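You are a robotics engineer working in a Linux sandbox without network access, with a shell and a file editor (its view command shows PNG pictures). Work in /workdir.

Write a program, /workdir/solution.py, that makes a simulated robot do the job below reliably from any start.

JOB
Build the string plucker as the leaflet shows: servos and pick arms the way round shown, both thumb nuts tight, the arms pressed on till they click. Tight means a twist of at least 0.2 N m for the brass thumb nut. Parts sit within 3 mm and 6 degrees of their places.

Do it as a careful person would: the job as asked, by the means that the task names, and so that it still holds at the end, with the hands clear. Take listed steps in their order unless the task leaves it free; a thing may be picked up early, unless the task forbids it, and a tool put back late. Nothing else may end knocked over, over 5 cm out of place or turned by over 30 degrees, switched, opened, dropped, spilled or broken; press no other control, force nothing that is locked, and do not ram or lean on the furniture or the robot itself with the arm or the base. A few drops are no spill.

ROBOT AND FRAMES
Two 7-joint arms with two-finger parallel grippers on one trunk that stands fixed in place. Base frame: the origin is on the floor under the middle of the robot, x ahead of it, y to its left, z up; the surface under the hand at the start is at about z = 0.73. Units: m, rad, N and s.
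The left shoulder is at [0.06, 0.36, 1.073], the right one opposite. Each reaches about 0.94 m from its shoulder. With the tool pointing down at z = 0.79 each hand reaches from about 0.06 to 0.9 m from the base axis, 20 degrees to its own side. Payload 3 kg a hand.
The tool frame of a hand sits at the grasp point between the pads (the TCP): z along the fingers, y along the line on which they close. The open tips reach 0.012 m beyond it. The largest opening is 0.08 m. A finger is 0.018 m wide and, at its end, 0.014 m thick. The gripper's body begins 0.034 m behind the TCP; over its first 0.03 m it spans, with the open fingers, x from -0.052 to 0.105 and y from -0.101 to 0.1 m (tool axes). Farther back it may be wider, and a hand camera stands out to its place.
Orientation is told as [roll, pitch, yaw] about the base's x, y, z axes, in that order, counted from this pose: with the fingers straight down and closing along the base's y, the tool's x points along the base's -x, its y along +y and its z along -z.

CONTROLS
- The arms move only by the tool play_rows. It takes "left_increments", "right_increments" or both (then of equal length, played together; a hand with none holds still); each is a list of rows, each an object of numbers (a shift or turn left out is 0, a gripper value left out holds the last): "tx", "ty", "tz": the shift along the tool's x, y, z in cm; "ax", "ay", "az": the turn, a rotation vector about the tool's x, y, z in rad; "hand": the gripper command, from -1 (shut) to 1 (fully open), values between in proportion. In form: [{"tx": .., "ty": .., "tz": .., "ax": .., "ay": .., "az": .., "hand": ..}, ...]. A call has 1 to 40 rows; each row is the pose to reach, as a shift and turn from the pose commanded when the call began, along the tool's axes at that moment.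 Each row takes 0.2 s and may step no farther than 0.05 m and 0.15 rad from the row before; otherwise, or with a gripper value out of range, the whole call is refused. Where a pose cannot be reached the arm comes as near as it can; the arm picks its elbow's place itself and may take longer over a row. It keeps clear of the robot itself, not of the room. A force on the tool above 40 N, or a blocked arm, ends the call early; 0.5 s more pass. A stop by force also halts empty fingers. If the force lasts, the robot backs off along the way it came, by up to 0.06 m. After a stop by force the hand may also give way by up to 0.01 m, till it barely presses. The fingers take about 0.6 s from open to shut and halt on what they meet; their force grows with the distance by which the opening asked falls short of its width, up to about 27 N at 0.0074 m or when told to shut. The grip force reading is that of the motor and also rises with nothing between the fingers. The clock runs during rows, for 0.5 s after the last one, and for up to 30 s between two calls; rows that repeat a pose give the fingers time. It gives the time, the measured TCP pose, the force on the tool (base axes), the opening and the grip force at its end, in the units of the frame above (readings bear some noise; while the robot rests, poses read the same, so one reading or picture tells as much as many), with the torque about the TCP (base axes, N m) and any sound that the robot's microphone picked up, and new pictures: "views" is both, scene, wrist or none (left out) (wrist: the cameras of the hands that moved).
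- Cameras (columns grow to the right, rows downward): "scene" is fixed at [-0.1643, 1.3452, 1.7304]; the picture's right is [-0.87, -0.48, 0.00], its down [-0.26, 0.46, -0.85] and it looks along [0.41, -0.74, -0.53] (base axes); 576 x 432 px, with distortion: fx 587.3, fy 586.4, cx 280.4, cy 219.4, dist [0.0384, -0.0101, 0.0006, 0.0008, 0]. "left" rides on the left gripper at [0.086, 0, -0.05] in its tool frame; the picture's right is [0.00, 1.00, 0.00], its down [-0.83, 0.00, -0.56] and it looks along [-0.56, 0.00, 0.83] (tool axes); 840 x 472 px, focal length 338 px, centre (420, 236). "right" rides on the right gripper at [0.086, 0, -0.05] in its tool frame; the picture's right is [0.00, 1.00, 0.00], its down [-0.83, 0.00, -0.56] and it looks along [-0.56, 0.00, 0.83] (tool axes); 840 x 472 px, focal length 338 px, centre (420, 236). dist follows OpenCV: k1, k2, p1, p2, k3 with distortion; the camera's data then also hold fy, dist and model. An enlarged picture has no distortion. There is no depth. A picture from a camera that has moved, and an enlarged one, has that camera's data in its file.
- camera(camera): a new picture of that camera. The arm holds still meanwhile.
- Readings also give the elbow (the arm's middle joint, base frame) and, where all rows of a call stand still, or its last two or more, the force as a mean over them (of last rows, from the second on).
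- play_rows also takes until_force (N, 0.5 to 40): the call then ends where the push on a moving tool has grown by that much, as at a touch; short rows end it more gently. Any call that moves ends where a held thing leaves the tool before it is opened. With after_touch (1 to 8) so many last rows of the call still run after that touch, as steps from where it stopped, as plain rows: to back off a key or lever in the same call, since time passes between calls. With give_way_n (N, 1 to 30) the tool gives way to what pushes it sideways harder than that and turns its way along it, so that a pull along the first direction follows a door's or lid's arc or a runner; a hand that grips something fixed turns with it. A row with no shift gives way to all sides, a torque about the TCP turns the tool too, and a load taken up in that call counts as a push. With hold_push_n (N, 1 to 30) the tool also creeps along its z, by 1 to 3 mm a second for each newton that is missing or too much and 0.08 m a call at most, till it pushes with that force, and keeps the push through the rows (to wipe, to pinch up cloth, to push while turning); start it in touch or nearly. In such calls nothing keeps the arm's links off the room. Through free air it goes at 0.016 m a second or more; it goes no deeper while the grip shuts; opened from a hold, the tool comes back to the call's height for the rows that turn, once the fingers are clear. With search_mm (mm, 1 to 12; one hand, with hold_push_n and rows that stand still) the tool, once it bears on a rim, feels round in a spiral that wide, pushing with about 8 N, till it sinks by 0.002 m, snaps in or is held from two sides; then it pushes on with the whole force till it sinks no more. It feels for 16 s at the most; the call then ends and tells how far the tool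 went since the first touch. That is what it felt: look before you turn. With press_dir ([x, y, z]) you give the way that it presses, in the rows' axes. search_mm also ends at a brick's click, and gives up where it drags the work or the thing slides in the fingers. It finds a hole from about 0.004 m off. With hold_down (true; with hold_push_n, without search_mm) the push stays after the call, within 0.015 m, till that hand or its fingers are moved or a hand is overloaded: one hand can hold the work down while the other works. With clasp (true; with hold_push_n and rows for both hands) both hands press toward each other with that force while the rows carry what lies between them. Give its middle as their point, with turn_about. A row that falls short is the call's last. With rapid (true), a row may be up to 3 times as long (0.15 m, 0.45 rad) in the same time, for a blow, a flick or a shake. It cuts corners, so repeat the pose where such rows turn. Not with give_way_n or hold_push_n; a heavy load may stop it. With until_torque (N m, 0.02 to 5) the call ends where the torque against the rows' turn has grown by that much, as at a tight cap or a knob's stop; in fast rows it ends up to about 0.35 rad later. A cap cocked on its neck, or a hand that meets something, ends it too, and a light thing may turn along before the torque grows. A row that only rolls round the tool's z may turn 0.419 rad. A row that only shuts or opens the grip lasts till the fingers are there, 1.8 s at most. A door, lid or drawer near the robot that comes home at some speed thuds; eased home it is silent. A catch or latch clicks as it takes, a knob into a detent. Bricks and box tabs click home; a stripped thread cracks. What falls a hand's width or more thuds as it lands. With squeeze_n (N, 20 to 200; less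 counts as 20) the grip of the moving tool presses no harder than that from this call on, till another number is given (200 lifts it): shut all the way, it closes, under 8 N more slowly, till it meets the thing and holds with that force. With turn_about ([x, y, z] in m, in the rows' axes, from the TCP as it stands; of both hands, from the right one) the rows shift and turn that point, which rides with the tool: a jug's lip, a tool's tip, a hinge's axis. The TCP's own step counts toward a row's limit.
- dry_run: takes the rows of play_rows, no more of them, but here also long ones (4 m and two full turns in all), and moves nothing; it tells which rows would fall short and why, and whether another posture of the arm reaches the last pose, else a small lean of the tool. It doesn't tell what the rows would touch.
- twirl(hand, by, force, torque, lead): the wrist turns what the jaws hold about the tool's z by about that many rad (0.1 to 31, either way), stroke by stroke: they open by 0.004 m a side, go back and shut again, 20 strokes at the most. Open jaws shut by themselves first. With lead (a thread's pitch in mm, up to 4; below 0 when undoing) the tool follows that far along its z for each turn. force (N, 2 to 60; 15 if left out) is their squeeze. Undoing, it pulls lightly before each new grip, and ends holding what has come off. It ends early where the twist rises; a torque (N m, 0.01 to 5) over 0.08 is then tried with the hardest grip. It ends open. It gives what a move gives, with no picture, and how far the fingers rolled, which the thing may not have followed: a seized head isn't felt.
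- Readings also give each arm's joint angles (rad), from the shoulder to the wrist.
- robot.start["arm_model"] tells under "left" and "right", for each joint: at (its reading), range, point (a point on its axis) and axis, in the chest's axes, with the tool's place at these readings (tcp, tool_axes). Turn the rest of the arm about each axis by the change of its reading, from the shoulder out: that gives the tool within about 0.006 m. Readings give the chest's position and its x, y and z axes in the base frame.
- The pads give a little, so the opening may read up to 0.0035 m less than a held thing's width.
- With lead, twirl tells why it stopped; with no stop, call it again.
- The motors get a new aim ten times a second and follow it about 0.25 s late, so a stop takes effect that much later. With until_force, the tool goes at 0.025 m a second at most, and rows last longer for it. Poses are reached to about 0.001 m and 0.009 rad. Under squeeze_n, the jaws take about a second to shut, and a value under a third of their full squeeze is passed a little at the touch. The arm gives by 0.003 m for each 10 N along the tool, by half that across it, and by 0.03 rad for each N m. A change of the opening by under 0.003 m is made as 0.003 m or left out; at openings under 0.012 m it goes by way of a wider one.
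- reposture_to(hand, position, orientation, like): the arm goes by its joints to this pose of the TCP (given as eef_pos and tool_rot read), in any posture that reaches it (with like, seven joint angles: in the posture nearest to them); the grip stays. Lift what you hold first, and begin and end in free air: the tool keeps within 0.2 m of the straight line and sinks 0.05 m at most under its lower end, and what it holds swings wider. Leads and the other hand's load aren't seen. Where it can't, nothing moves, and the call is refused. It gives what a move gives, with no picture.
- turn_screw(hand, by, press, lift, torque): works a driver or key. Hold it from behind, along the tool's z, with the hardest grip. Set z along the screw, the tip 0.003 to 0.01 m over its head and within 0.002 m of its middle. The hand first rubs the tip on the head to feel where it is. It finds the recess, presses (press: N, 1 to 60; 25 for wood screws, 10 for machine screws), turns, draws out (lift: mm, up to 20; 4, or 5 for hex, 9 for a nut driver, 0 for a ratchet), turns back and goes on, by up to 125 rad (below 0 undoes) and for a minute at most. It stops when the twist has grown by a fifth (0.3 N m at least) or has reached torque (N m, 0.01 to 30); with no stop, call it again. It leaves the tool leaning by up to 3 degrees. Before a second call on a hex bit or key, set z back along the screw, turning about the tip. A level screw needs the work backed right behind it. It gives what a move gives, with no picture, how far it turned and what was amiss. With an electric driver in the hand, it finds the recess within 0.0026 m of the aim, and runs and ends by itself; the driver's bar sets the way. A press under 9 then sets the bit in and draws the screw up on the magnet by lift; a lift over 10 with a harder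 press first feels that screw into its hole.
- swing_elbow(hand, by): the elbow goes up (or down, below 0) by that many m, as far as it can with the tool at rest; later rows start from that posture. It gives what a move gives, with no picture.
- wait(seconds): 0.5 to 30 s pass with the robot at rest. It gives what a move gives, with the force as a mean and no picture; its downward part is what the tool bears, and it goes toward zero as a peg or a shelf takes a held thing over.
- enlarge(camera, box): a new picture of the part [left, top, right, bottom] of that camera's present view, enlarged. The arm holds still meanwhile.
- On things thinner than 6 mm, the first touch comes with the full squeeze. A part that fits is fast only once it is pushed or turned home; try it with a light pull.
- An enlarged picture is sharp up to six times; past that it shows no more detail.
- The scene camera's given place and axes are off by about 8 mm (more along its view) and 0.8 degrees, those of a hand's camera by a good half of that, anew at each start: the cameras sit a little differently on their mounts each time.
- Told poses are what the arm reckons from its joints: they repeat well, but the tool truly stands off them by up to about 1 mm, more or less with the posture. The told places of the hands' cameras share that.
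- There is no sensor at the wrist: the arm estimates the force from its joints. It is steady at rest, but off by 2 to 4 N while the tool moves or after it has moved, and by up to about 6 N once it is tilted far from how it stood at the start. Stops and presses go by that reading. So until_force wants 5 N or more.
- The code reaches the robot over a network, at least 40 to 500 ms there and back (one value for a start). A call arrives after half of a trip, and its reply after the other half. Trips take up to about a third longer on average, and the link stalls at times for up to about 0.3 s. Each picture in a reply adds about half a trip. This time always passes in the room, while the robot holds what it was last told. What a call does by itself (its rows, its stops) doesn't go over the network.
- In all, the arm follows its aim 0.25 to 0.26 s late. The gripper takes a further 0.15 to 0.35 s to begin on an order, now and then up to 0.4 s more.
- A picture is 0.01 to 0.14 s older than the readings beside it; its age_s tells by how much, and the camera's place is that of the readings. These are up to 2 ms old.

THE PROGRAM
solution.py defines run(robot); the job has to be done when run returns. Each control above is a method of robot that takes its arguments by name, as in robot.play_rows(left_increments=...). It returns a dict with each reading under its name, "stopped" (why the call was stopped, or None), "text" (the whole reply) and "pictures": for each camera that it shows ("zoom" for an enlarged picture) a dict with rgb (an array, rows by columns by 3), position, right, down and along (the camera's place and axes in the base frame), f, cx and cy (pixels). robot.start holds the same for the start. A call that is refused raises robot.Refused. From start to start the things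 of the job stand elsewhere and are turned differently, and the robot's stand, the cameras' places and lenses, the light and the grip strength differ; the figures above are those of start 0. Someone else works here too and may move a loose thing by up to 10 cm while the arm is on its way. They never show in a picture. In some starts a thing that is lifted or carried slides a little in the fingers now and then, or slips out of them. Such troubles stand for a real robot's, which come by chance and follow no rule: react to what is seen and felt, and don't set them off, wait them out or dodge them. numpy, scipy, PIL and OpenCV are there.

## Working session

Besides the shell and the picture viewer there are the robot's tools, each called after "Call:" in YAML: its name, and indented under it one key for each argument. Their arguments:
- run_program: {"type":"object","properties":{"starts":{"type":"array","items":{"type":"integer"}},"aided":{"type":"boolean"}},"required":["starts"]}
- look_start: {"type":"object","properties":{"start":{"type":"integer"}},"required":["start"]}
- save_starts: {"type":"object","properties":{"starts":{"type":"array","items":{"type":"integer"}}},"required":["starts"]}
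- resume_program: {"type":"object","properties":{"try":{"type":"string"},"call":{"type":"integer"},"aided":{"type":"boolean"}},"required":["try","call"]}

Start 0 reads:
time_s: 0.0
left_eef_pos: [0.4618, 0.2984, 1.0171]
left_tool_rot: [-0.002, 0.002, 0.002]
left_wrist_force: [0.0, 0.0, 0.0]
left_wrist_torque: [0.0, 0.0, 0.0]
left_opening: 0.08
left_gripper_force: 0.1
left_joint angles: [0.07, -0.358, 0.082, 2.597, 0.038, 0.902, 0.124]
left_elbow: [0.0261, 0.3559, 1.398]
right_eef_pos: [0.6414, -0.2074, 0.9804]
right_tool_rot: [0.0, -0.002, 0.0]
right_wrist_force: [0.0, 0.0, 0.0]
right_wrist_torque: [0.0, 0.0, 0.0]
right_opening: 0.08
right_gripper_force: 0.0
right_joint angles: [0.18, 0.253, 0.08, 1.981, -0.026, 0.908, 0.274]
right_elbow: [0.2151, -0.3251, 1.358]
chest position: [-0.0002, 0.0001, 1.0728]
chest axes: [[1.0, 0.0004, 0.0], [-0.0004, 1.0, 0.0], [0.0, 0.0, 1.0]]
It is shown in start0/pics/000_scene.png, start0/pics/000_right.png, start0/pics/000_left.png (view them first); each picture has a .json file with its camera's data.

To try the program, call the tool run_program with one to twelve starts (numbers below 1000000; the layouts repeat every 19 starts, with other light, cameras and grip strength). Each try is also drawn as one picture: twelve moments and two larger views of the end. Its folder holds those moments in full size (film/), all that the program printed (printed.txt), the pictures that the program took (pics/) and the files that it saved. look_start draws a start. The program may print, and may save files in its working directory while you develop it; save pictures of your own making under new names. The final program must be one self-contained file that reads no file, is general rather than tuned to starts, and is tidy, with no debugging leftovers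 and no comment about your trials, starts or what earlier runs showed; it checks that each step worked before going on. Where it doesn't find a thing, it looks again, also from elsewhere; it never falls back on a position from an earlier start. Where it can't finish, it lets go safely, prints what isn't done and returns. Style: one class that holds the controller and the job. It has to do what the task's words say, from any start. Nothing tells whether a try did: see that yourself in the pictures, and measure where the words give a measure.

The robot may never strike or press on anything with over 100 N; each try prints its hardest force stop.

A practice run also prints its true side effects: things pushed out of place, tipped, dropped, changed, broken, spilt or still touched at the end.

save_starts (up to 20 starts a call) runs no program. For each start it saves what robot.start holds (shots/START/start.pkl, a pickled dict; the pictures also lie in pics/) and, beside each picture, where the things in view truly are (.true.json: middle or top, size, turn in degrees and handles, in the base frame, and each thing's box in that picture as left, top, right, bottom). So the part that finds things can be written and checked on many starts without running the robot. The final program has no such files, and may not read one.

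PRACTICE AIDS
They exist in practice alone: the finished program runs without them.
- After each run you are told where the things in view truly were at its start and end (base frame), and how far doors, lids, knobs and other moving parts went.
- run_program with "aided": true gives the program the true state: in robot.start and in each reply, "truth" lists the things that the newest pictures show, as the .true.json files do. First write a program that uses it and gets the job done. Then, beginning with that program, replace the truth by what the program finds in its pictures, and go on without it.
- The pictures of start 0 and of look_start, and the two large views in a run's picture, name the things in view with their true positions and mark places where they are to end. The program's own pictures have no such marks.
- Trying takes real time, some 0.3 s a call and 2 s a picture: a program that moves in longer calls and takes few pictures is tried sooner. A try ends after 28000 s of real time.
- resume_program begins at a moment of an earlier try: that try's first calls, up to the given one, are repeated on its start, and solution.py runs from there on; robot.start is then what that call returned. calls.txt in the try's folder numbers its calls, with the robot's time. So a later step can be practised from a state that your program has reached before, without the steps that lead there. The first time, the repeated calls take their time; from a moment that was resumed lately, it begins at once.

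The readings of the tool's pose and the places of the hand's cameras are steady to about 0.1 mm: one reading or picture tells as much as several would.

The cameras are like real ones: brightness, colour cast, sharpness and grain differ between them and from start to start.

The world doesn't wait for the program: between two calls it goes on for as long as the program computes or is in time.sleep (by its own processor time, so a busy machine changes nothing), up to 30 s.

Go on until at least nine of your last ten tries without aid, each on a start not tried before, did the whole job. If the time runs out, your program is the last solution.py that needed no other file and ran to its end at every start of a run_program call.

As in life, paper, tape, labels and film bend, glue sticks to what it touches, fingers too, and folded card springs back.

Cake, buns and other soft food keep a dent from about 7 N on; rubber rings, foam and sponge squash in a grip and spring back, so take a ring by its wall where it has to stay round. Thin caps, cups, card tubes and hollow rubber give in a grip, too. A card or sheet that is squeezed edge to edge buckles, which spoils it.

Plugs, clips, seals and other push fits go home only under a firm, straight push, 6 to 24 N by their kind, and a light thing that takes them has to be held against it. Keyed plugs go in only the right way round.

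```bash
cd /workdir; ls -laR . | head -50; cat start0/pics/*.json; nproc; free -g; python3 -V
```

```text
.:
total 16
drwxr-xr-x  4 agent agent 4096 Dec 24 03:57 .
drwxr-xr-x 22 root  root  4096 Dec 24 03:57 ..
drwxr-xr-x  2 agent agent 4096 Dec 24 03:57 pics
drwxr-xr-x  3 agent agent 4096 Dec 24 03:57 start0

./pics:
total 8
drwxr-xr-x 2 agent agent 4096 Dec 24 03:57 .
drwxr-xr-x 4 agent agent 4096 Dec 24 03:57 ..

./start0:
total 12
drwxr-xr-x 3 agent agent 4096 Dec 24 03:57 .
drwxr-xr-x 4 agent agent 4096 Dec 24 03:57 ..
drwxr-xr-x 2 agent agent 4096 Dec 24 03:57 pics

./start0/pics:
total 1416
drwxr-xr-x 2 agent agent   4096 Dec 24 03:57 .
drwxr-xr-x 3 agent agent   4096 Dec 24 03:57 ..
-rw-r--r-- 1 agent agent    196 Jan  1  1970 000_left.json
-rw-r--r-- 1 agent agent 441856 Jan  1  1970 000_left.png
-rw-r--r-- 1 agent agent    195 Jan  1  1970 000_right.json
-rw-r--r-- 1 agent agent 580950 Jan  1  1970 000_right.png
-rw-r--r-- 1 agent agent    276 Jan  1  1970 000_scene.json
-rw-r--r-- 1 agent agent 402330 Jan  1  1970 000_scene.png
{"position": [0.3744, 0.2977, 1.0675], "right": [-0.0007, 1.0, -0.0003], "down": [0.8276, 0.0007, 0.5613], "along": [0.5613, 0.0002, -0.8276], "f": 337.6, "cx": 420.0, "cy": 236.0, "age_s": 0.034}{"position": [0.5555, -0.2074, 1.031], "right": [-0.0006, 1.0, 0.0004], "down": [0.8259, 0.0003, 0.5639], "along": [0.5639, 0.0006, -0.8259], "f": 337.6, "cx": 420.0, "cy": 236.0, "age_s": 0.042}{"position": [-0.1643, 1.3452, 1.7304], "right": [-0.8746, -0.4849, 0.0], "down": [-0.2572, 0.464, -0.8477], "along": [0.411, -0.7414, -0.5305], "f": 587.3, "cx": 280.4, "cy": 219.4, "fy": 586.4, "dist": [0.0384, -0.0101, 0.0006, 0.0008, 0], "model": "radial", "age_s": 0.026}2
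               total        used        free      shared  buff/cache   available
Mem:               3           0           3           0           0           3
Swap:              0           0           0
Python 3.13.15
```

View /workdir/start0/pics/000_scene.png

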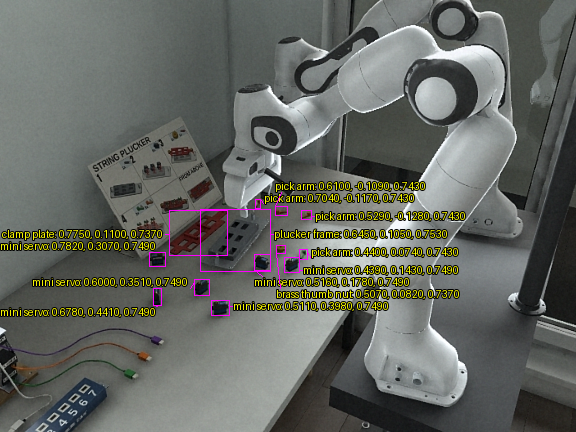

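View /workdir/start0/pics/000_right.png

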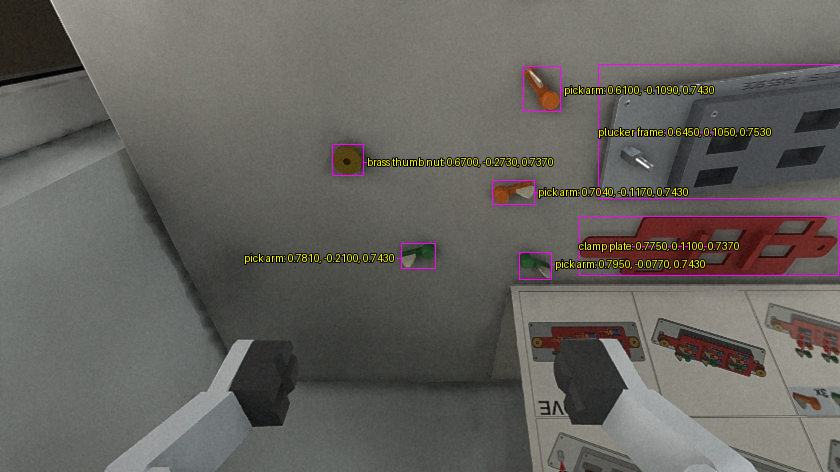

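View /workdir/start0/pics/000_left.png

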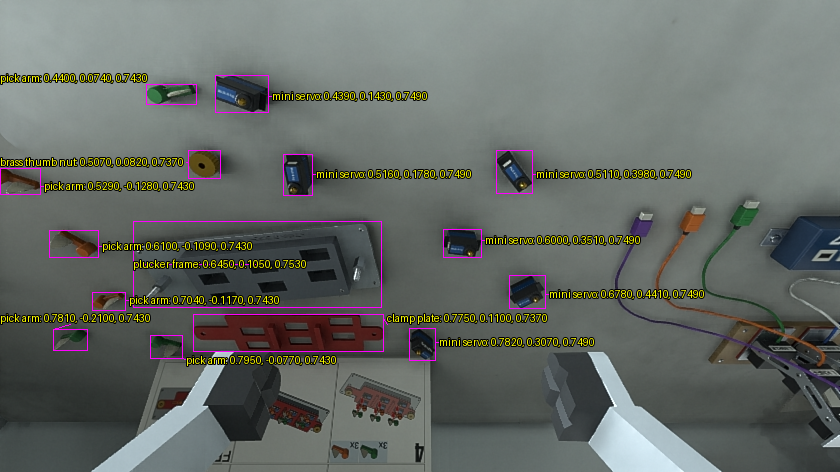

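Call:
save_starts:
  starts: [0,1,2,3,4,5,6,7,8,9,10,11,12,13,14,15,16,17,18]

```text
shots/0: start.pkl, pics/000_scene.true.json, pics/000_right.true.json, pics/000_left.true.json
shots/1: start.pkl, pics/000_scene.true.json, pics/000_right.true.json, pics/000_left.true.json
shots/2: start.pkl, pics/000_scene.true.json, pics/000_right.true.json, pics/000_left.true.json
shots/3: start.pkl, pics/000_scene.true.json, pics/000_right.true.json, pics/000_left.true.json
shots/4: start.pkl, pics/000_scene.true.json, pics/000_right.true.json, pics/000_left.true.json
shots/5: start.pkl, pics/000_scene.true.json, pics/000_right.true.json, pics/000_left.true.json
shots/6: start.pkl, pics/000_scene.true.json, pics/000_right.true.json, pics/000_left.true.json
shots/7: start.pkl, pics/000_scene.true.json, pics/000_right.true.json, pics/000_left.true.json
shots/8: start.pkl, pics/000_scene.true.json, pics/000_right.true.json, pics/000_left.true.json
shots/9: start.pkl, pics/000_scene.true.json, pics/000_right.true.json, pics/000_left.true.json
shots/10: start.pkl, pics/000_scene.true.json, pics/000_right.true.json, pics/000_left.true.json
shots/11: start.pkl, pics/000_scene.true.json, pics/000_right.true.json, pics/000_left.true.json
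shots/12: start.pkl, pics/000_scene.true.json, pics/000_right.true.json, pics/000_left.true.json
shots/13: start.pkl, pics/000_scene.true.json, pics/000_right.true.json, pics/000_left.true.json
shots/14: start.pkl, pics/000_scene.true.json, pics/000_right.true.json, pics/000_left.true.json
shots/15: start.pkl, pics/000_scene.true.json, pics/000_right.true.json, pics/000_left.true.json
shots/16: start.pkl, pics/000_scene.true.json, pics/000_right.true.json, pics/000_left.true.json
shots/17: start.pkl, pics/000_scene.true.json, pics/000_right.true.json, pics/000_left.true.json
shots/18: start.pkl, pics/000_scene.true.json, pics/000_right.true.json, pics/000_left.true.json
```

```bash
cd /workdir; ls shots/0 shots/0/pics; cat shots/0/pics/*true.json; python3 -c "
import pickle
d=pickle.load(open('shots/0/start.pkl','rb'))
for k,v in d.items():
    if k!='pictures': print(k,v)
print({k:{kk:(vv if kk!='rgb' else vv.shape) for kk,vv in v.items()} for k,v in d['pictures'].items()})
"; pip list 2>/dev/null
```

```text
shots/0:
pics
start.pkl

shots/0/pics:
000_left.json
000_left.png
000_left.true.json
000_right.json
000_right.png
000_right.true.json
000_scene.json
000_scene.png
000_scene.true.json
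{"time_s": 0.0, "things": [{"name": "plucker frame", "centre": [0.645, 0.105, 0.753], "size": [0.286, 0.098, 0.046], "yaw": -83.0, "tilt": 0, "foot_top_z": [0.73, 0.776], "box": [133, 221, 381, 307]}, {"name": "clamp plate", "centre": [0.775, 0.11, 0.737], "size": [0.278, 0.078, 0.013], "yaw": -90.0, "tilt": 0, "foot_top_z": [0.73, 0.743], "box": [193, 314, 383, 351]}, {"name": "mini servo", "centre": [0.516, 0.178, 0.749], "size": [0.043, 0.016, 0.038], "yaw": -1.0, "tilt": 0, "foot_top_z": [0.73, 0.768], "box": [283, 154, 312, 195]}, {"name": "mini servo", "centre": [0.511, 0.398, 0.749], "size": [0.043, 0.016, 0.038], "yaw": 42.0, "tilt": 0, "foot_top_z": [0.73, 0.768], "box": [496, 150, 532, 193]}, {"name": "mini servo", "centre": [0.439, 0.143, 0.749], "size": [0.043, 0.016, 0.038], "yaw": 69.0, "tilt": 0, "foot_top_z": [0.73, 0.768], "box": [215, 75, 268, 112]}, {"name": "mini servo", "centre": [0.782, 0.307, 0.749], "size": [0.043, 0.016, 0.038], "yaw": -139.0, "tilt": 0, "foot_top_z": [0.73, 0.768], "box": [409, 328, 435, 360]}, {"name": "mini servo", "centre": [0.6, 0.351, 0.749], "size": [0.043, 0.016, 0.038], "yaw": 83.0, "tilt": 0, "foot_top_z": [0.73, 0.768], "box": [443, 229, 481, 257]}, {"name": "mini servo", "centre": [0.678, 0.441, 0.749], "size": [0.043, 0.016, 0.038], "yaw": 127.0, "tilt": 0, "foot_top_z": [0.73, 0.768], "box": [509, 275, 545, 308]}, {"name": "pick arm", "centre": [0.529, -0.128, 0.743], "size": [0.038, 0.014, 0.026], "yaw": 66.0, "tilt": 0, "foot_top_z": [0.73, 0.756], "box": [0, 168, 40, 194]}, {"name": "pick arm", "centre": [0.704, -0.117, 0.743], "size": [0.038, 0.014, 0.026], "yaw": 108.0, "tilt": 0, "foot_top_z": [0.73, 0.756], "box": [92, 292, 125, 310]}, {"name": "pick arm", "centre": [0.61, -0.109, 0.743], "size": [0.038, 0.014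, 0.026], "yaw": -137.0, "tilt": 0, "foot_top_z": [0.73, 0.756], "box": [49, 230, 98, 257]}, {"name": "pick arm", "centre": [0.795, -0.077, 0.743], "size": [0.038, 0.014, 0.026], "yaw": 65.0, "tilt": 0, "foot_top_z": [0.73, 0.756], "box": [150, 335, 182, 358]}, {"name": "pick arm", "centre": [0.44, 0.074, 0.743], "size": [0.038, 0.014, 0.026], "yaw": 98.0, "tilt": 0, "foot_top_z": [0.73, 0.756], "box": [146, 84, 196, 104]}, {"name": "pick arm", "centre": [0.781, -0.21, 0.743], "size": [0.038, 0.014, 0.026], "yaw": -73.0, "tilt": 0, "foot_top_z": [0.73, 0.756], "box": [53, 329, 87, 350]}, {"name": "brass thumb nut", "centre": [0.507, 0.082, 0.737], "size": [0.026, 0.026, 0.015], "yaw": 149.0, "tilt": 0, "foot_top_z": [0.73, 0.745], "box": [188, 150, 220, 178]}, {"name": "brass thumb nut", "centre": [0.67, -0.273, 0.737], "size": [0.026, 0.026, 0.015], "yaw": -21.0, "tilt": 0, "foot_top_z": [0.73, 0.745]}]}{"time_s": 0.0, "things": [{"name": "plucker frame", "centre": [0.645, 0.105, 0.753], "size": [0.286, 0.098, 0.046], "yaw": -83.0, "tilt": 0, "foot_top_z": [0.73, 0.776], "box": [598, 64, 840, 198]}, {"name": "clamp plate", "centre": [0.775, 0.11, 0.737], "size": [0.278, 0.078, 0.013], "yaw": -90.0, "tilt": 0, "foot_top_z": [0.73, 0.743], "box": [579, 216, 838, 275]}, {"name": "mini servo", "centre": [0.516, 0.178, 0.749], "size": [0.043, 0.016, 0.038], "yaw": -1.0, "tilt": 0, "foot_top_z": [0.73, 0.768]}, {"name": "mini servo", "centre": [0.511, 0.398, 0.749], "size": [0.043, 0.016, 0.038], "yaw": 42.0, "tilt": 0, "foot_top_z": [0.73, 0.768]}, {"name": "mini servo", "centre": [0.439, 0.143, 0.749], "size": [0.043, 0.016, 0.038], "yaw": 69.0, "tilt": 0, "foot_top_z": [0.73, 0.768]}, {"name": "mini servo", "centre": [0.782, 0.307, 0.749], "size": [0.043, 0.016, 0.038], "yaw":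 -139.0, "tilt": 0, "foot_top_z": [0.73, 0.768]}, {"name": "mini servo", "centre": [0.6, 0.351, 0.749], "size": [0.043, 0.016, 0.038], "yaw": 83.0, "tilt": 0, "foot_top_z": [0.73, 0.768]}, {"name": "mini servo", "centre": [0.678, 0.441, 0.749], "size": [0.043, 0.016, 0.038], "yaw": 127.0, "tilt": 0, "foot_top_z": [0.73, 0.768]}, {"name": "pick arm", "centre": [0.529, -0.128, 0.743], "size": [0.038, 0.014, 0.026], "yaw": 66.0, "tilt": 0, "foot_top_z": [0.73, 0.756]}, {"name": "pick arm", "centre": [0.704, -0.117, 0.743], "size": [0.038, 0.014, 0.026], "yaw": 108.0, "tilt": 0, "foot_top_z": [0.73, 0.756], "box": [492, 180, 534, 204]}, {"name": "pick arm", "centre": [0.61, -0.109, 0.743], "size": [0.038, 0.014, 0.026], "yaw": -137.0, "tilt": 0, "foot_top_z": [0.73, 0.756], "box": [523, 66, 560, 111]}, {"name": "pick arm", "centre": [0.795, -0.077, 0.743], "size": [0.038, 0.014, 0.026], "yaw": 65.0, "tilt": 0, "foot_top_z": [0.73, 0.756], "box": [519, 252, 551, 279]}, {"name": "pick arm", "centre": [0.44, 0.074, 0.743], "size": [0.038, 0.014, 0.026], "yaw": 98.0, "tilt": 0, "foot_top_z": [0.73, 0.756]}, {"name": "pick arm", "centre": [0.781, -0.21, 0.743], "size": [0.038, 0.014, 0.026], "yaw": -73.0, "tilt": 0, "foot_top_z": [0.73, 0.756], "box": [401, 243, 435, 268]}, {"name": "brass thumb nut", "centre": [0.507, 0.082, 0.737], "size": [0.026, 0.026, 0.015], "yaw": 149.0, "tilt": 0, "foot_top_z": [0.73, 0.745]}, {"name": "brass thumb nut", "centre": [0.67, -0.273, 0.737], "size": [0.026, 0.026, 0.015], "yaw": -21.0, "tilt": 0, "foot_top_z": [0.73, 0.745], "box": [332, 144, 363, 175]}]}{"time_s": 0.0, "things": [{"name": "plucker frame", "centre": [0.645, 0.105, 0.753], "size": [0.286, 0.098, 0.046], "yaw": -83.0, "tilt": 0, "foot_top_z": [0.73, 0.776], "box": [200, 209, 270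, 271]}, {"name": "clamp plate", "centre": [0.775, 0.11, 0.737], "size": [0.278, 0.078, 0.013], "yaw": -90.0, "tilt": 0, "foot_top_z": [0.73, 0.743], "box": [169, 210, 227, 255]}, {"name": "mini servo", "centre": [0.516, 0.178, 0.749], "size": [0.043, 0.016, 0.038], "yaw": -1.0, "tilt": 0, "foot_top_z": [0.73, 0.768], "box": [254, 254, 270, 270]}, {"name": "mini servo", "centre": [0.511, 0.398, 0.749], "size": [0.043, 0.016, 0.038], "yaw": 42.0, "tilt": 0, "foot_top_z": [0.73, 0.768], "box": [211, 300, 229, 315]}, {"name": "mini servo", "centre": [0.439, 0.143, 0.749], "size": [0.043, 0.016, 0.038], "yaw": 69.0, "tilt": 0, "foot_top_z": [0.73, 0.768], "box": [284, 257, 299, 272]}, {"name": "mini servo", "centre": [0.782, 0.307, 0.749], "size": [0.043, 0.016, 0.038], "yaw": -139.0, "tilt": 0, "foot_top_z": [0.73, 0.768], "box": [149, 252, 165, 266]}, {"name": "mini servo", "centre": [0.6, 0.351, 0.749], "size": [0.043, 0.016, 0.038], "yaw": 83.0, "tilt": 0, "foot_top_z": [0.73, 0.768], "box": [194, 279, 209, 295]}, {"name": "mini servo", "centre": [0.678, 0.441, 0.749], "size": [0.043, 0.016, 0.038], "yaw": 127.0, "tilt": 0, "foot_top_z": [0.73, 0.768], "box": [153, 288, 161, 305]}, {"name": "pick arm", "centre": [0.529, -0.128, 0.743], "size": [0.038, 0.014, 0.026], "yaw": 66.0, "tilt": 0, "foot_top_z": [0.73, 0.756], "box": [301, 210, 311, 219]}, {"name": "pick arm", "centre": [0.704, -0.117, 0.743], "size": [0.038, 0.014, 0.026], "yaw": 108.0, "tilt": 0, "foot_top_z": [0.73, 0.756], "box": [255, 199, 260, 208]}, {"name": "pick arm", "centre": [0.61, -0.109, 0.743], "size": [0.038, 0.014, 0.026], "yaw": -137.0, "tilt": 0, "foot_top_z": [0.73, 0.756], "box": [275, 206, 287, 215]}, {"name": "pick arm", "centre": [0.795, -0.077, 0.743], "size": [0.038, 0.014, 0.026], "yaw":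 65.0, "tilt": 0, "foot_top_z": [0.73, 0.756]}, {"name": "pick arm", "centre": [0.44, 0.074, 0.743], "size": [0.038, 0.014, 0.026], "yaw": 98.0, "tilt": 0, "foot_top_z": [0.73, 0.756], "box": [299, 249, 307, 259]}, {"name": "pick arm", "centre": [0.781, -0.21, 0.743], "size": [0.038, 0.014, 0.026], "yaw": -73.0, "tilt": 0, "foot_top_z": [0.73, 0.756]}, {"name": "brass thumb nut", "centre": [0.507, 0.082, 0.737], "size": [0.026, 0.026, 0.015], "yaw": 149.0, "tilt": 0, "foot_top_z": [0.73, 0.745], "box": [276, 245, 285, 253]}, {"name": "brass thumb nut", "centre": [0.67, -0.273, 0.737], "size": [0.026, 0.026, 0.015], "yaw": -21.0, "tilt": 0, "foot_top_z": [0.73, 0.745]}]}stopped None
text time_s: 0.0
left_eef_pos: [0.4618, 0.2984, 1.0171]
left_tool_rot: [-0.002, 0.002, 0.002]
left_wrist_force: [0.0, 0.0, 0.0]
left_wrist_torque: [0.0, 0.0, 0.0]
left_opening: 0.08
left_gripper_force: 0.1
left_joint angles: [0.07, -0.358, 0.082, 2.597, 0.038, 0.902, 0.124]
left_elbow: [0.0261, 0.3559, 1.398]
right_eef_pos: [0.6414, -0.2074, 0.9804]
right_tool_rot: [0.0, -0.002, 0.0]
right_wrist_force: [0.0, 0.0, 0.0]
right_wrist_torque: [0.0, 0.0, 0.0]
right_opening: 0.08
right_gripper_force: 0.0
right_joint angles: [0.18, 0.253, 0.08, 1.981, -0.026, 0.908, 0.274]
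right_elbow: [0.2151, -0.3251, 1.358]
chest position: [-0.0002, 0.0001, 1.0728]
chest axes: [[1.0, 0.0004, 0.0], [-0.0004, 1.0, 0.0], [0.0, 0.0, 1.0]]
time_s 0.0
left_eef_pos [0.4618, 0.2984, 1.0171]
left_tool_rot [-0.002, 0.002, 0.002]
left_wrist_force [0.0, 0.0, 0.0]
left_wrist_torque [0.0, 0.0, 0.0]
left_opening 0.08
left_gripper_force 0.1
left_joint angles [0.07, -0.358, 0.082, 2.597, 0.038, 0.902, 0.124]
left_elbow [0.0261, 0.3559, 1.398]
right_eef_pos [0.6414, -0.2074, 0.9804]
right_tool_rot [0.0, -0.002, 0.0]
right_wrist_force [0.0, 0.0, 0.0]
right_wrist_torque [0.0, 0.0, 0.0]
right_opening 0.08
right_gripper_force 0.0
right_joint angles [0.18, 0.253, 0.08, 1.981, -0.026, 0.908, 0.274]
right_elbow [0.2151, -0.3251, 1.358]
chest position [-0.0002, 0.0001, 1.0728]
chest axes [[1.0, 0.0004, 0.0], [-0.0004, 1.0, 0.0], [0.0, 0.0, 1.0]]
arm_model {'left': {'at': [0.06946, -0.35832, 0.08221, 2.59757, 0.0384, 0.90268, 0.12305], 'range': [[-2.86234, 2.86234], [-1.72788, 1.72788], [-2.86234, 2.86234], [0.10472, 3.03687], [-2.86234, 2.86234], [-0.57596, 3.12414], [-3.64774, 2.07694]], 'point': [[0.06, 0.36, 0.0], [0.06, 0.36, 0.0], [-0.0505, 0.3677, 0.2959], [0.0258, 0.3556, 0.3248], [0.3751, 0.3092, 0.1512], [0.3751, 0.3092, 0.1512], [0.4623, 0.2983, 0.0441]], 'axis': [[0.0, 0.0, -1.0], [0.0694, 0.9976, 0.0], [0.3498, -0.0243, -0.9365], [0.1458, 0.9889, 0.0288], [-0.7783, 0.0967, 0.6204], [0.1222, 0.9925, -0.0013], [0.0013, 0.0012, 1.0]], 'slides': [False, False, False, False, False, False, False], 'tcp': [0.4621, 0.2981, -0.0559], 'tool_axes': [[-1.0, -0.0005, 0.0013], [-0.0005, 1.0, -0.0012], [-0.0013, -0.0012, -1.0]]}, 'right': {'at': [0.18064, 0.25377, 0.08011, 1.98008, -0.02653, 0.90687, 0.27454], 'range': [[-2.86234, 2.86234], [-1.72788, 1.72788], [-2.86234, 2.86234],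 [0.10472, 3.03687], [-2.86234, 2.86234], [-0.57596, 3.12414], [-3.64774, 2.07694]], 'point': [[0.06, -0.36, 0.0], [0.06, -0.36, 0.0], [0.1381, -0.3457, 0.3059], [0.2152, -0.3249, 0.2852], [0.5561, -0.2313, 0.1141], [0.5561, -0.2313, 0.1141], [0.641, -0.2075, 0.0073]], 'axis': [[0.0, 0.0, 1.0], [-0.1797, 0.9837, 0.0], [0.2471, 0.0451, 0.968], [-0.2553, 0.9666, 0.0201], [0.7592, 0.2133, -0.6149], [-0.2711, 0.9625, -0.0008], [0.0018, -0.0003, -1.0]], 'slides': [False, False, False, False, False, False, False], 'tcp': [0.6412, -0.2075, -0.0927], 'tool_axes': [[-1.0, -0.0001, -0.0018], [-0.0001, 1.0, -0.0003], [0.0018, -0.0003, -1.0]]}}
{'scene': {'position': array([-0.1643,  1.3452,  1.7304]), 'right': array([-0.8746, -0.4849,  0.    ]), 'down': array([-0.2572,  0.464 , -0.8477]), 'along': array([ 0.411 , -0.7414, -0.5305]), 'f': 587.3, 'cx': 280.4, 'cy': 219.4, 'fy': 586.4, 'dist': array([ 0.0384, -0.0101,  0.0006,  0.0008,  0.    ]), 'model': 'radial', 'age_s': 0.026, 'rgb': (432, 576, 3)}, 'right': {'position': array([ 0.5555, -0.2074,  1.031 ]), 'right': array([-6.e-04,  1.e+00,  4.e-04]), 'down': array([8.259e-01, 3.000e-04, 5.639e-01]), 'along': array([ 5.639e-01,  6.000e-04, -8.259e-01]), 'f': 337.6, 'cx': 420.0, 'cy': 236.0, 'age_s': 0.042, 'rgb': (472, 840, 3)}, 'left': {'position': array([0.3744, 0.2977, 1.0675]), 'right': array([-7.e-04,  1.e+00, -3.e-04]), 'down': array([8.276e-01, 7.000e-04, 5.613e-01]), 'along': array([ 5.613e-01,  2.000e-04, -8.276e-01]), 'f': 337.6, 'cx': 420.0, 'cy': 236.0, 'age_s': 0.034, 'rgb': (472, 840, 3)}}
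```

```bash
cd /workdir; python3 -c "
import numpy, scipy, cv2, PIL; print(numpy.__version__, scipy.__version__, cv2.__version__, PIL.__version__)
import importlib
for m in ['torch','sklearn','numba','matplotlib','skimage','jax']:
    try: importlib.import_module(m); print(m,'yes')
    except Exception as e: print(m,'no')
"; which gcc g++ cc clang
cat > tools_mont.py <<'E'
import sys
from PIL import Image
def mont(files,out,cols,scale=1.0):
    ims=[Image.open(f).convert('RGB') if isinstance(f,str) else Image.fromarray(f) for f in files]
    w=max(i.width for i in ims);h=max(i.height for i in ims)
    w=int(w*scale);h=int(h*scale)
    rows=(len(ims)+cols-1)//cols
    M=Image.new('RGB',(w*cols,h*rows))
    for k,i in enumerate(ims):
        if scale!=1: i=i.resize((int(i.width*scale),int(i.height*scale)),Image.LANCZOS)
        M.paste(i,((k%cols)*w,(k//cols)*h))
    M.save(out)
if __name__=='__main__':
    mont(sys.argv[4:],sys.argv[1],int(sys.argv[2]),float(sys.argv[3]))
E
mkdir -p v; python3 tools_mont.py v/scenes.png 4 0.85 shots/{1..12}/pics/000_scene.png
python3 - <<'E'
import json,pickle
for s in range(19):
    d=pickle.load(open(f'/workdir/shots/{s}/start.pkl','rb'))
    t=json.load(open(f'/workdir/shots/{s}/pics/000_scene.true.json'))['things']
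    print(s,d['left_eef_pos'],d['right_eef_pos'],d['chest position'],d['pictures']['scene']['position'],len(t))
    for n in ['plucker frame','clamp plate','mini servo','pick arm','brass thumb nut']:
        print('   ',n,[(x['centre'][0],x['centre'][1],int(x['yaw'])) for x in t if x['name']==n], set((tuple(x['size']),tuple(x['foot_top_z'])) for x in t if x['name']==n))
    print('   ',set(x['name'] for x in t)-set(['plucker frame','clamp plate','mini servo','pick arm','brass thumb nut']))
E
```

```text
2.3.5 1.16.1 4.12.0 12.3.0
torch no
sklearn no
numba no
matplotlib no
skimage no
jax no
0 [0.4618, 0.2984, 1.0171] [0.6414, -0.2074, 0.9804] [-0.0002, 0.0001, 1.0728] [-0.1643  1.3452  1.7304] 16
    plucker frame [(0.645, 0.105, -83)] {((0.286, 0.098, 0.046), (0.73, 0.776))}
    clamp plate [(0.775, 0.11, -90)] {((0.278, 0.078, 0.013), (0.73, 0.743))}
    mini servo [(0.516, 0.178, -1), (0.511, 0.398, 42), (0.439, 0.143, 69), (0.782, 0.307, -139), (0.6, 0.351, 83), (0.678, 0.441, 127)] {((0.043, 0.016, 0.038), (0.73, 0.768))}
    pick arm [(0.529, -0.128, 66), (0.704, -0.117, 108), (0.61, -0.109, -137), (0.795, -0.077, 65), (0.44, 0.074, 98), (0.781, -0.21, -73)] {((0.038, 0.014, 0.026), (0.73, 0.756))}
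    brass thumb nut [(0.507, 0.082, 149), (0.67, -0.273, -21)] {((0.026, 0.026, 0.015), (0.73, 0.745))}
    set()
1 [0.6073, 0.3046, 1.0667] [0.5984, -0.3156, 1.0033] [0.0, -0.0, 1.073] [ 0.1888 -0.0382  1.7316] 16
    plucker frame [(0.681, 0.094, 87)] {((0.286, 0.098, 0.046), (0.73, 0.776))}
    clamp plate [(0.812, 0.013, -87)] {((0.278, 0.078, 0.013), (0.73, 0.743))}
    mini servo [(0.736, 0.327, -167), (0.513, 0.332, 132), (0.584, 0.285, -14), (0.766, 0.255, -83), (0.486, -0.027, 81), (0.715, 0.382, -141)] {((0.043, 0.016, 0.038), (0.73, 0.768))}
    pick arm [(0.529, -0.116, -172), (0.438, -0.16, 123), (0.657, -0.32, -152), (0.65, -0.188, 67), (0.641, -0.268, -88), (0.75, -0.302, -18)] {((0.038, 0.014, 0.026), (0.73, 0.756))}
    brass thumb nut [(0.627, -0.11, 74), (0.771, -0.191, -149)] {((0.026, 0.026, 0.015), (0.73, 0.745))}
    set()
2 [0.4832, 0.0457, 1.0257] [0.519, -0.4132, 1.0687] [-0.0, -0.0002, 1.0729] [0.2141 0.6611 1.3385] 16
    plucker frame [(0.639, -0.068, -88)] {((0.286, 0.098, 0.046), (0.73, 0.776))}
    clamp plate [(0.767, -0.001, -90)] {((0.278, 0.078, 0.013), (0.73, 0.743))}
    mini servo [(0.7, 0.227, -118), (0.617, 0.146, -72), (0.659, 0.164, 102), (0.535, 0.108, 176), (0.499, -0.085, -90), (0.663, 0.327, -43)] {((0.043, 0.016, 0.038), (0.73, 0.768))}
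    pick arm [(0.528, -0.195, 100), (0.444, -0.303, -141), (0.496, -0.015, 135), (0.651, -0.324, -103), (0.516, -0.139, 167), (0.803, -0.176, 97)] {((0.038, 0.014, 0.026), (0.73, 0.756))}
    brass thumb nut [(0.601, 0.212, 90), (0.502, -0.33, 164)] {((0.026, 0.026, 0.015), (0.73, 0.745))}
    set()
3 [0.5325, 0.3291, 0.9767] [0.6664, -0.1635, 1.0412] [-0.0001, -0.0001, 1.073] [0.5164 0.1125 1.8012] 16
    plucker frame [(0.666, 0.094, 0)] {((0.286, 0.098, 0.046), (0.73, 0.776))}
    clamp plate [(0.871, 0.09, -91)] {((0.278, 0.078, 0.013), (0.73, 0.743))}
    mini servo [(0.567, 0.268, -15), (0.753, 0.289, -144), (0.778, 0.218, 66), (0.922, 0.367, 149), (0.75, 0.386, -133), (0.63, 0.248, 132)] {((0.043, 0.016, 0.038), (0.73, 0.768))}
    pick arm [(0.64, -0.103, 72), (0.585, -0.145, 17), (0.534, 0.005, 40), (0.692, -0.096, -143), (0.783, -0.102, 180), (0.858, -0.302, 86)] {((0.038, 0.014, 0.026), (0.73, 0.756))}
    brass thumb nut [(0.831, 0.271, -113), (0.731, -0.022, 37)] {((0.026, 0.026, 0.015), (0.73, 0.745))}
    set()
4 [0.5132, 0.1975, 0.9945] [0.5156, -0.2404, 1.0572] [-0.0, 0.0, 1.073] [0.4533 0.7387 1.3379] 16
    plucker frame [(0.684, 0.005, 85)] {((0.286, 0.098, 0.046), (0.73, 0.776))}
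    clamp plate [(0.821, 0.01, -93)] {((0.278, 0.078, 0.013), (0.73, 0.743))}
    mini servo [(0.701, 0.227, -172), (0.538, -0.045, 172), (0.491, 0.132, 50), (0.787, 0.206, -34), (0.59, 0.204, -148), (0.566, 0.282, 42)] {((0.043, 0.016, 0.038), (0.73, 0.768))}
    pick arm [(0.779, -0.243, -26), (0.823, -0.18, 121), (0.69, -0.31, -122), (0.632, -0.205, 23), (0.502, -0.149, 142), (0.664, -0.381, 19)] {((0.038, 0.014, 0.026), (0.73, 0.756))}
    brass thumb nut [(0.803, 0.306, 94), (0.563, -0.125, -47)] {((0.026, 0.026, 0.015), (0.73, 0.745))}
    set()
5 [0.5872, 0.2236, 1.0443] [0.5295, -0.2214, 1.0805] [0.0001, 0.0002, 1.0728] [0.3893 0.9079 1.1499] 16
    plucker frame [(0.739, -0.12, -96)] {((0.286, 0.098, 0.046), (0.73, 0.776))}
    clamp plate [(0.873, 0.035, -89)] {((0.278, 0.078, 0.013), (0.73, 0.743))}
    mini servo [(0.563, 0.017, -70), (0.85, 0.243, 61), (0.641, 0.295, 104), (0.798, 0.391, 36), (0.639, 0.169, 30), (0.771, 0.253, 60)] {((0.043, 0.016, 0.038), (0.73, 0.768))}
    pick arm [(0.762, 0.161, -160), (0.602, -0.083, 148), (0.601, -0.204, -47), (0.842, -0.262, 77), (0.929, -0.205, 92), (0.731, 0.077, -10)] {((0.038, 0.014, 0.026), (0.73, 0.756))}
    brass thumb nut [(0.707, 0.44, 92), (0.664, 0.094, 151)] {((0.026, 0.026, 0.015), (0.73, 0.745))}
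    set()
6 [0.5527, 0.1689, 1.0782] [0.4522, -0.2827, 0.9905] [-0.0001, 0.0, 1.0731] [ 0.3953 -0.26    1.7676] 16
    plucker frame [(0.521, -0.033, -34)] {((0.286, 0.098, 0.046), (0.73, 0.776))}
    clamp plate [(0.763, -0.05, -96)] {((0.278, 0.078, 0.013), (0.73, 0.743))}
    mini servo [(0.787, 0.138, 119), (0.657, 0.142, -145), (0.868, 0.226, 76), (0.696, 0.217, 173), (0.514, 0.203, -160), (0.418, 0.204, 127)] {((0.043, 0.016, 0.038), (0.73, 0.768))}
    pick arm [(0.691, -0.238, 43), (0.611, -0.188, 21), (0.454, -0.345, -156), (0.49, -0.211, 74), (0.54, -0.367, 66), (0.739, -0.315, 85)] {((0.038, 0.014, 0.026), (0.73, 0.756))}
    brass thumb nut [(0.627, 0.196, 139), (0.632, -0.381, 6)] {((0.026, 0.026, 0.015), (0.73, 0.745))}
    set()
7 [0.5129, 0.2212, 1.0237] [0.6186, -0.2396, 1.0592] [0.0, -0.0, 1.0731] [0.0971 0.6955 1.3935] 16
    plucker frame [(0.496, 0.098, -168)] {((0.286, 0.098, 0.046), (0.73, 0.776))}
    clamp plate [(0.742, 0.094, -90)] {((0.278, 0.078, 0.013), (0.73, 0.743))}
    mini servo [(0.635, 0.22, 14), (0.627, 0.32, 145), (0.454, 0.286, 144), (0.512, 0.356, -175), (0.797, 0.332, 4), (0.683, 0.474, 140)] {((0.043, 0.016, 0.038), (0.73, 0.768))}
    pick arm [(0.656, -0.162, 14), (0.579, -0.314, 84), (0.627, -0.099, -22), (0.587, -0.217, 57), (0.604, -0.044, 154), (0.743, -0.136, 91)] {((0.038, 0.014, 0.026), (0.73, 0.756))}
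    brass thumb nut [(0.594, 0.268, 98), (0.699, -0.21, -103)] {((0.026, 0.026, 0.015), (0.73, 0.745))}
    set()
8 [0.4806, 0.0656, 1.0404] [0.5438, -0.4281, 1.0688] [-0.0002, -0.0002, 1.0731] [0.18   0.868  1.5974] 16
    plucker frame [(0.654, -0.081, -89)] {((0.286, 0.098, 0.046), (0.73, 0.776))}
    clamp plate [(0.775, -0.09, -90)] {((0.278, 0.078, 0.013), (0.73, 0.743))}
    mini servo [(0.526, -0.156, -25), (0.417, -0.049, -108), (0.605, 0.121, -48), (0.536, 0.013, 102), (0.81, 0.18, 19), (0.748, 0.158, -8)] {((0.043, 0.016, 0.038), (0.73, 0.768))}
    pick arm [(0.555, -0.08, 83), (0.493, -0.293, -135), (0.633, -0.287, -160), (0.563, -0.362, -24), (0.77, -0.389, 170), (0.663, -0.503, 140)] {((0.038, 0.014, 0.026), (0.73, 0.756))}
    brass thumb nut [(0.684, 0.118, -151), (0.553, -0.437, -83)] {((0.026, 0.026, 0.015), (0.73, 0.745))}
    set()
9 [0.6646, 0.2001, 1.052] [0.6049, -0.2458, 1.0238] [0.0002, 0.0001, 1.0731] [ 0.2375 -0.2672  2.1114] 16
    plucker frame [(0.758, -0.025, -87)] {((0.286, 0.098, 0.046), (0.73, 0.776))}
    clamp plate [(0.875, -0.04, -90)] {((0.278, 0.078, 0.013), (0.73, 0.743))}
    mini servo [(0.564, 0.039, 82), (0.913, 0.219, -124), (0.648, 0.008, 6), (0.756, 0.279, 122), (0.517, 0.15, 136), (0.726, 0.191, 155)] {((0.043, 0.016, 0.038), (0.73, 0.768))}
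    pick arm [(0.551, -0.28, 163), (0.689, -0.241, 34), (0.586, -0.095, -123), (0.903, -0.334, -24), (0.492, -0.096, -123), (0.752, -0.38, 52)] {((0.038, 0.014, 0.026), (0.73, 0.756))}
    brass thumb nut [(0.664, 0.058, 160), (0.651, -0.033, 3)] {((0.026, 0.026, 0.015), (0.73, 0.745))}
    set()
10 [0.4911, 0.1826, 0.9873] [0.5512, -0.3233, 1.0337] [-0.0001, 0.0001, 1.0728] [ 0.2153 -0.0301  1.7846] 16
    plucker frame [(0.653, -0.046, -90)] {((0.286, 0.098, 0.046), (0.73, 0.776))}
    clamp plate [(0.762, -0.074, -89)] {((0.278, 0.078, 0.013), (0.73, 0.743))}
    mini servo [(0.548, 0.07, -170), (0.758, 0.118, -144), (0.685, 0.176, 163), (0.548, 0.246, -4), (0.421, 0.168, 47), (0.626, 0.225, 22)] {((0.043, 0.016, 0.038), (0.73, 0.768))}
    pick arm [(0.521, -0.373, -17), (0.546, -0.091, 130), (0.622, -0.226, -162), (0.58, -0.362, 67), (0.448, -0.254, -157), (0.468, -0.139, -150)] {((0.038, 0.014, 0.026), (0.73, 0.756))}
    brass thumb nut [(0.487, 0.231, 173), (0.85, -0.364, 74)] {((0.026, 0.026, 0.015), (0.73, 0.745))}
    set()
11 [0.5118, 0.1696, 1.0782] [0.5041, -0.1851, 1.044] [0.0, -0.0, 1.0729] [ 0.357  -0.2217  1.8075] 16
    plucker frame [(0.64, 0.013, -93)] {((0.286, 0.098, 0.046), (0.73, 0.776))}
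    clamp plate [(0.773, 0.002, -93)] {((0.278, 0.078, 0.013), (0.73, 0.743))}
    mini servo [(0.544, 0.147, -2), (0.442, 0.114, 107), (0.72, 0.333, 57), (0.48, 0.018, 70), (0.572, 0.289, -142), (0.738, 0.248, -89)] {((0.043, 0.016, 0.038), (0.73, 0.768))}
    pick arm [(0.77, -0.259, -179), (0.534, -0.017, 134), (0.728, -0.365, -106), (0.586, -0.186, 37), (0.358, -0.175, -61), (0.551, -0.306, -167)] {((0.038, 0.014, 0.026), (0.73, 0.756))}
    brass thumb nut [(0.681, 0.262, 175), (0.707, -0.192, -173)] {((0.026, 0.026, 0.015), (0.73, 0.745))}
    set()
12 [0.6775, 0.1716, 1.0762] [0.5647, -0.3778, 1.0544] [0.0001, -0.0, 1.073] [0.5274 0.5968 1.3317] 16
    plucker frame [(0.768, -0.1, -89)] {((0.286, 0.098, 0.046), (0.73, 0.776))}
    clamp plate [(0.875, -0.09, -90)] {((0.278, 0.078, 0.013), (0.73, 0.743))}
    mini servo [(0.581, -0.095, -58), (0.736, 0.18, -117), (0.65, 0.218, -55), (0.643, 0.075, -76), (0.676, -0.105, 153), (0.777, 0.11, -122)] {((0.043, 0.016, 0.038), (0.73, 0.768))}
    pick arm [(0.641, -0.443, -60), (0.794, -0.284, -125), (0.586, -0.189, -164), (0.86, -0.3, -156), (0.567, -0.236, 143), (0.524, -0.29, 53)] {((0.038, 0.014, 0.026), (0.73, 0.756))}
    brass thumb nut [(0.851, 0.112, -7), (0.719, -0.367, -154)] {((0.026, 0.026, 0.015), (0.73, 0.745))}
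    set()
13 [0.4347, 0.3228, 1.0597] [0.6546, -0.2148, 1.0078] [-0.0, 0.0001, 1.073] [0.3272 0.8408 1.3555] 16
    plucker frame [(0.572, 0.062, -155)] {((0.286, 0.098, 0.046), (0.73, 0.776))}
    clamp plate [(0.823, 0.381, -179)] {((0.278, 0.078, 0.013), (0.73, 0.743))}
    mini servo [(0.601, 0.209, 6), (0.612, 0.318, -146), (0.806, 0.206, 129), (0.838, 0.471, -116), (0.596, 0.39, -65), (0.481, 0.229, -9)] {((0.043, 0.016, 0.038), (0.73, 0.768))}
    pick arm [(0.835, -0.03, 153), (0.876, -0.184, 91), (0.682, -0.128, 127), (0.624, -0.111, 57), (0.657, 0.229, -58), (0.761, -0.034, 28)] {((0.038, 0.014, 0.026), (0.73, 0.756))}
    brass thumb nut [(0.598, 0.458, -54), (0.512, -0.081, 45)] {((0.026, 0.026, 0.015), (0.73, 0.745))}
    set()
14 [0.5014, 0.1252, 1.0804] [0.5354, -0.2946, 0.9836] [0.0001, 0.0001, 1.0731] [0.1631 0.7341 1.4685] 16
    plucker frame [(0.639, 0.006, -95)] {((0.286, 0.098, 0.046), (0.73, 0.776))}
    clamp plate [(0.765, -0.063, -86)] {((0.278, 0.078, 0.013), (0.73, 0.743))}
    mini servo [(0.492, 0.135, -43), (0.386, 0.076, 135), (0.633, 0.348, 130), (0.533, -0.023, -96), (0.515, 0.269, 98), (0.602, 0.22, -56)] {((0.043, 0.016, 0.038), (0.73, 0.768))}
    pick arm [(0.83, -0.336, 63), (0.723, -0.242, -35), (0.464, -0.248, -85), (0.648, -0.32, 20), (0.532, -0.099, -138), (0.406, -0.268, -23)] {((0.038, 0.014, 0.026), (0.73, 0.756))}
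    brass thumb nut [(0.782, 0.112, 97), (0.721, -0.299, 159)] {((0.026, 0.026, 0.015), (0.73, 0.745))}
    set()
15 [0.5663, 0.2675, 1.0031] [0.5076, -0.2473, 1.0339] [0.0001, 0.0001, 1.0729] [ 0.4764 -0.0943  1.7576] 16
    plucker frame [(0.741, 0.024, -92)] {((0.286, 0.098, 0.046), (0.73, 0.776))}
    clamp plate [(0.859, -0.015, -86)] {((0.278, 0.078, 0.013), (0.73, 0.743))}
    mini servo [(0.451, 0.153, 102), (0.637, 0.122, 137), (0.583, -0.035, -71), (0.624, 0.262, 5), (0.845, 0.235, 84), (0.79, 0.221, 80)] {((0.043, 0.016, 0.038), (0.73, 0.768))}
    pick arm [(0.645, -0.026, 57), (0.553, -0.169, 61), (0.82, -0.292, 95), (0.896, -0.255, -1), (0.579, 0.144, -49), (0.728, -0.253, -55)] {((0.038, 0.014, 0.026), (0.73, 0.756))}
    brass thumb nut [(0.689, 0.23, -103), (0.793, -0.227, 139)] {((0.026, 0.026, 0.015), (0.73, 0.745))}
    set()
16 [0.6346, 0.2308, 0.9791] [0.5822, -0.3331, 1.0591] [0.0001, 0.0001, 1.0729] [0.2465 0.0074 1.7991] 16
    plucker frame [(0.63, -0.056, 91)] {((0.286, 0.098, 0.046), (0.73, 0.776))}
    clamp plate [(0.757, -0.113, -91)] {((0.278, 0.078, 0.013), (0.73, 0.743))}
    mini servo [(0.669, 0.24, 140), (0.581, 0.204, 130), (0.745, 0.196, 159), (0.643, 0.331, -87), (0.587, 0.145, -39), (0.705, 0.306, -101)] {((0.043, 0.016, 0.038), (0.73, 0.768))}
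    pick arm [(0.675, -0.329, 6), (0.606, -0.267, -122), (0.517, 0.034, -102), (0.539, -0.355, -97), (0.461, -0.096, -163), (0.531, -0.064, -178)] {((0.038, 0.014, 0.026), (0.73, 0.756))}
    brass thumb nut [(0.743, 0.127, -1), (0.798, -0.346, -148)] {((0.026, 0.026, 0.015), (0.73, 0.745))}
    set()
17 [0.5361, 0.2486, 1.0192] [0.646, -0.148, 1.0523] [-0.0, -0.0002, 1.0729] [0.257  0.711  1.3426] 16
    plucker frame [(0.717, 0.132, -91)] {((0.286, 0.098, 0.046), (0.73, 0.776))}
    clamp plate [(0.825, 0.11, -90)] {((0.278, 0.078, 0.013), (0.73, 0.743))}
    mini servo [(0.57, 0.141, 116), (0.809, 0.401, 172), (0.706, 0.453, 175), (0.79, 0.339, 123), (0.554, 0.305, 104), (0.509, 0.37, 166)] {((0.043, 0.016, 0.038), (0.73, 0.768))}
    pick arm [(0.619, 0.177, 91), (0.782, -0.079, 65), (0.691, -0.061, -145), (0.602, 0.016, 38), (0.665, -0.15, -127), (0.593, -0.104, 157)] {((0.038, 0.014, 0.026), (0.73, 0.756))}
    brass thumb nut [(0.503, 0.077, -62), (0.667, -0.278, 0)] {((0.026, 0.026, 0.015), (0.73, 0.745))}
    set()
18 [0.515, 0.17, 1.0596] [0.5417, -0.2942, 0.9848] [0.0001, 0.0001, 1.073] [0.3662 0.6224 1.5644] 16
    plucker frame [(0.555, -0.109, 177)] {((0.286, 0.098, 0.046), (0.73, 0.776))}
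    clamp plate [(0.775, -0.04, -90)] {((0.278, 0.078, 0.013), (0.73, 0.743))}
    mini servo [(0.452, 0.015, -7), (0.745, 0.281, -45), (0.584, 0.062, 139), (0.636, 0.375, 171), (0.714, 0.222, 7), (0.588, 0.012, -15)] {((0.043, 0.016, 0.038), (0.73, 0.768))}
    pick arm [(0.746, -0.26, 117), (0.69, 0.026, 7), (0.534, -0.204, 36), (0.612, -0.279, -28), (0.803, -0.287, 117), (0.683, -0.283, 52)] {((0.038, 0.014, 0.026), (0.73, 0.756))}
    brass thumb nut [(0.375, 0.081, 76), (0.595, -0.228, -127)] {((0.026, 0.026, 0.015), (0.73, 0.745))}
    set()which: no gcc in (/usr/local/sbin:/usr/local/bin:/usr/sbin:/usr/bin:/sbin:/bin)
which: no g++ in (/usr/local/sbin:/usr/local/bin:/usr/sbin:/usr/bin:/sbin:/bin)
which: no cc in (/usr/local/sbin:/usr/local/bin:/usr/sbin:/usr/bin:/sbin:/bin)
which: no clang in (/usr/local/sbin:/usr/local/bin:/usr/sbin:/usr/bin:/sbin:/bin)
```

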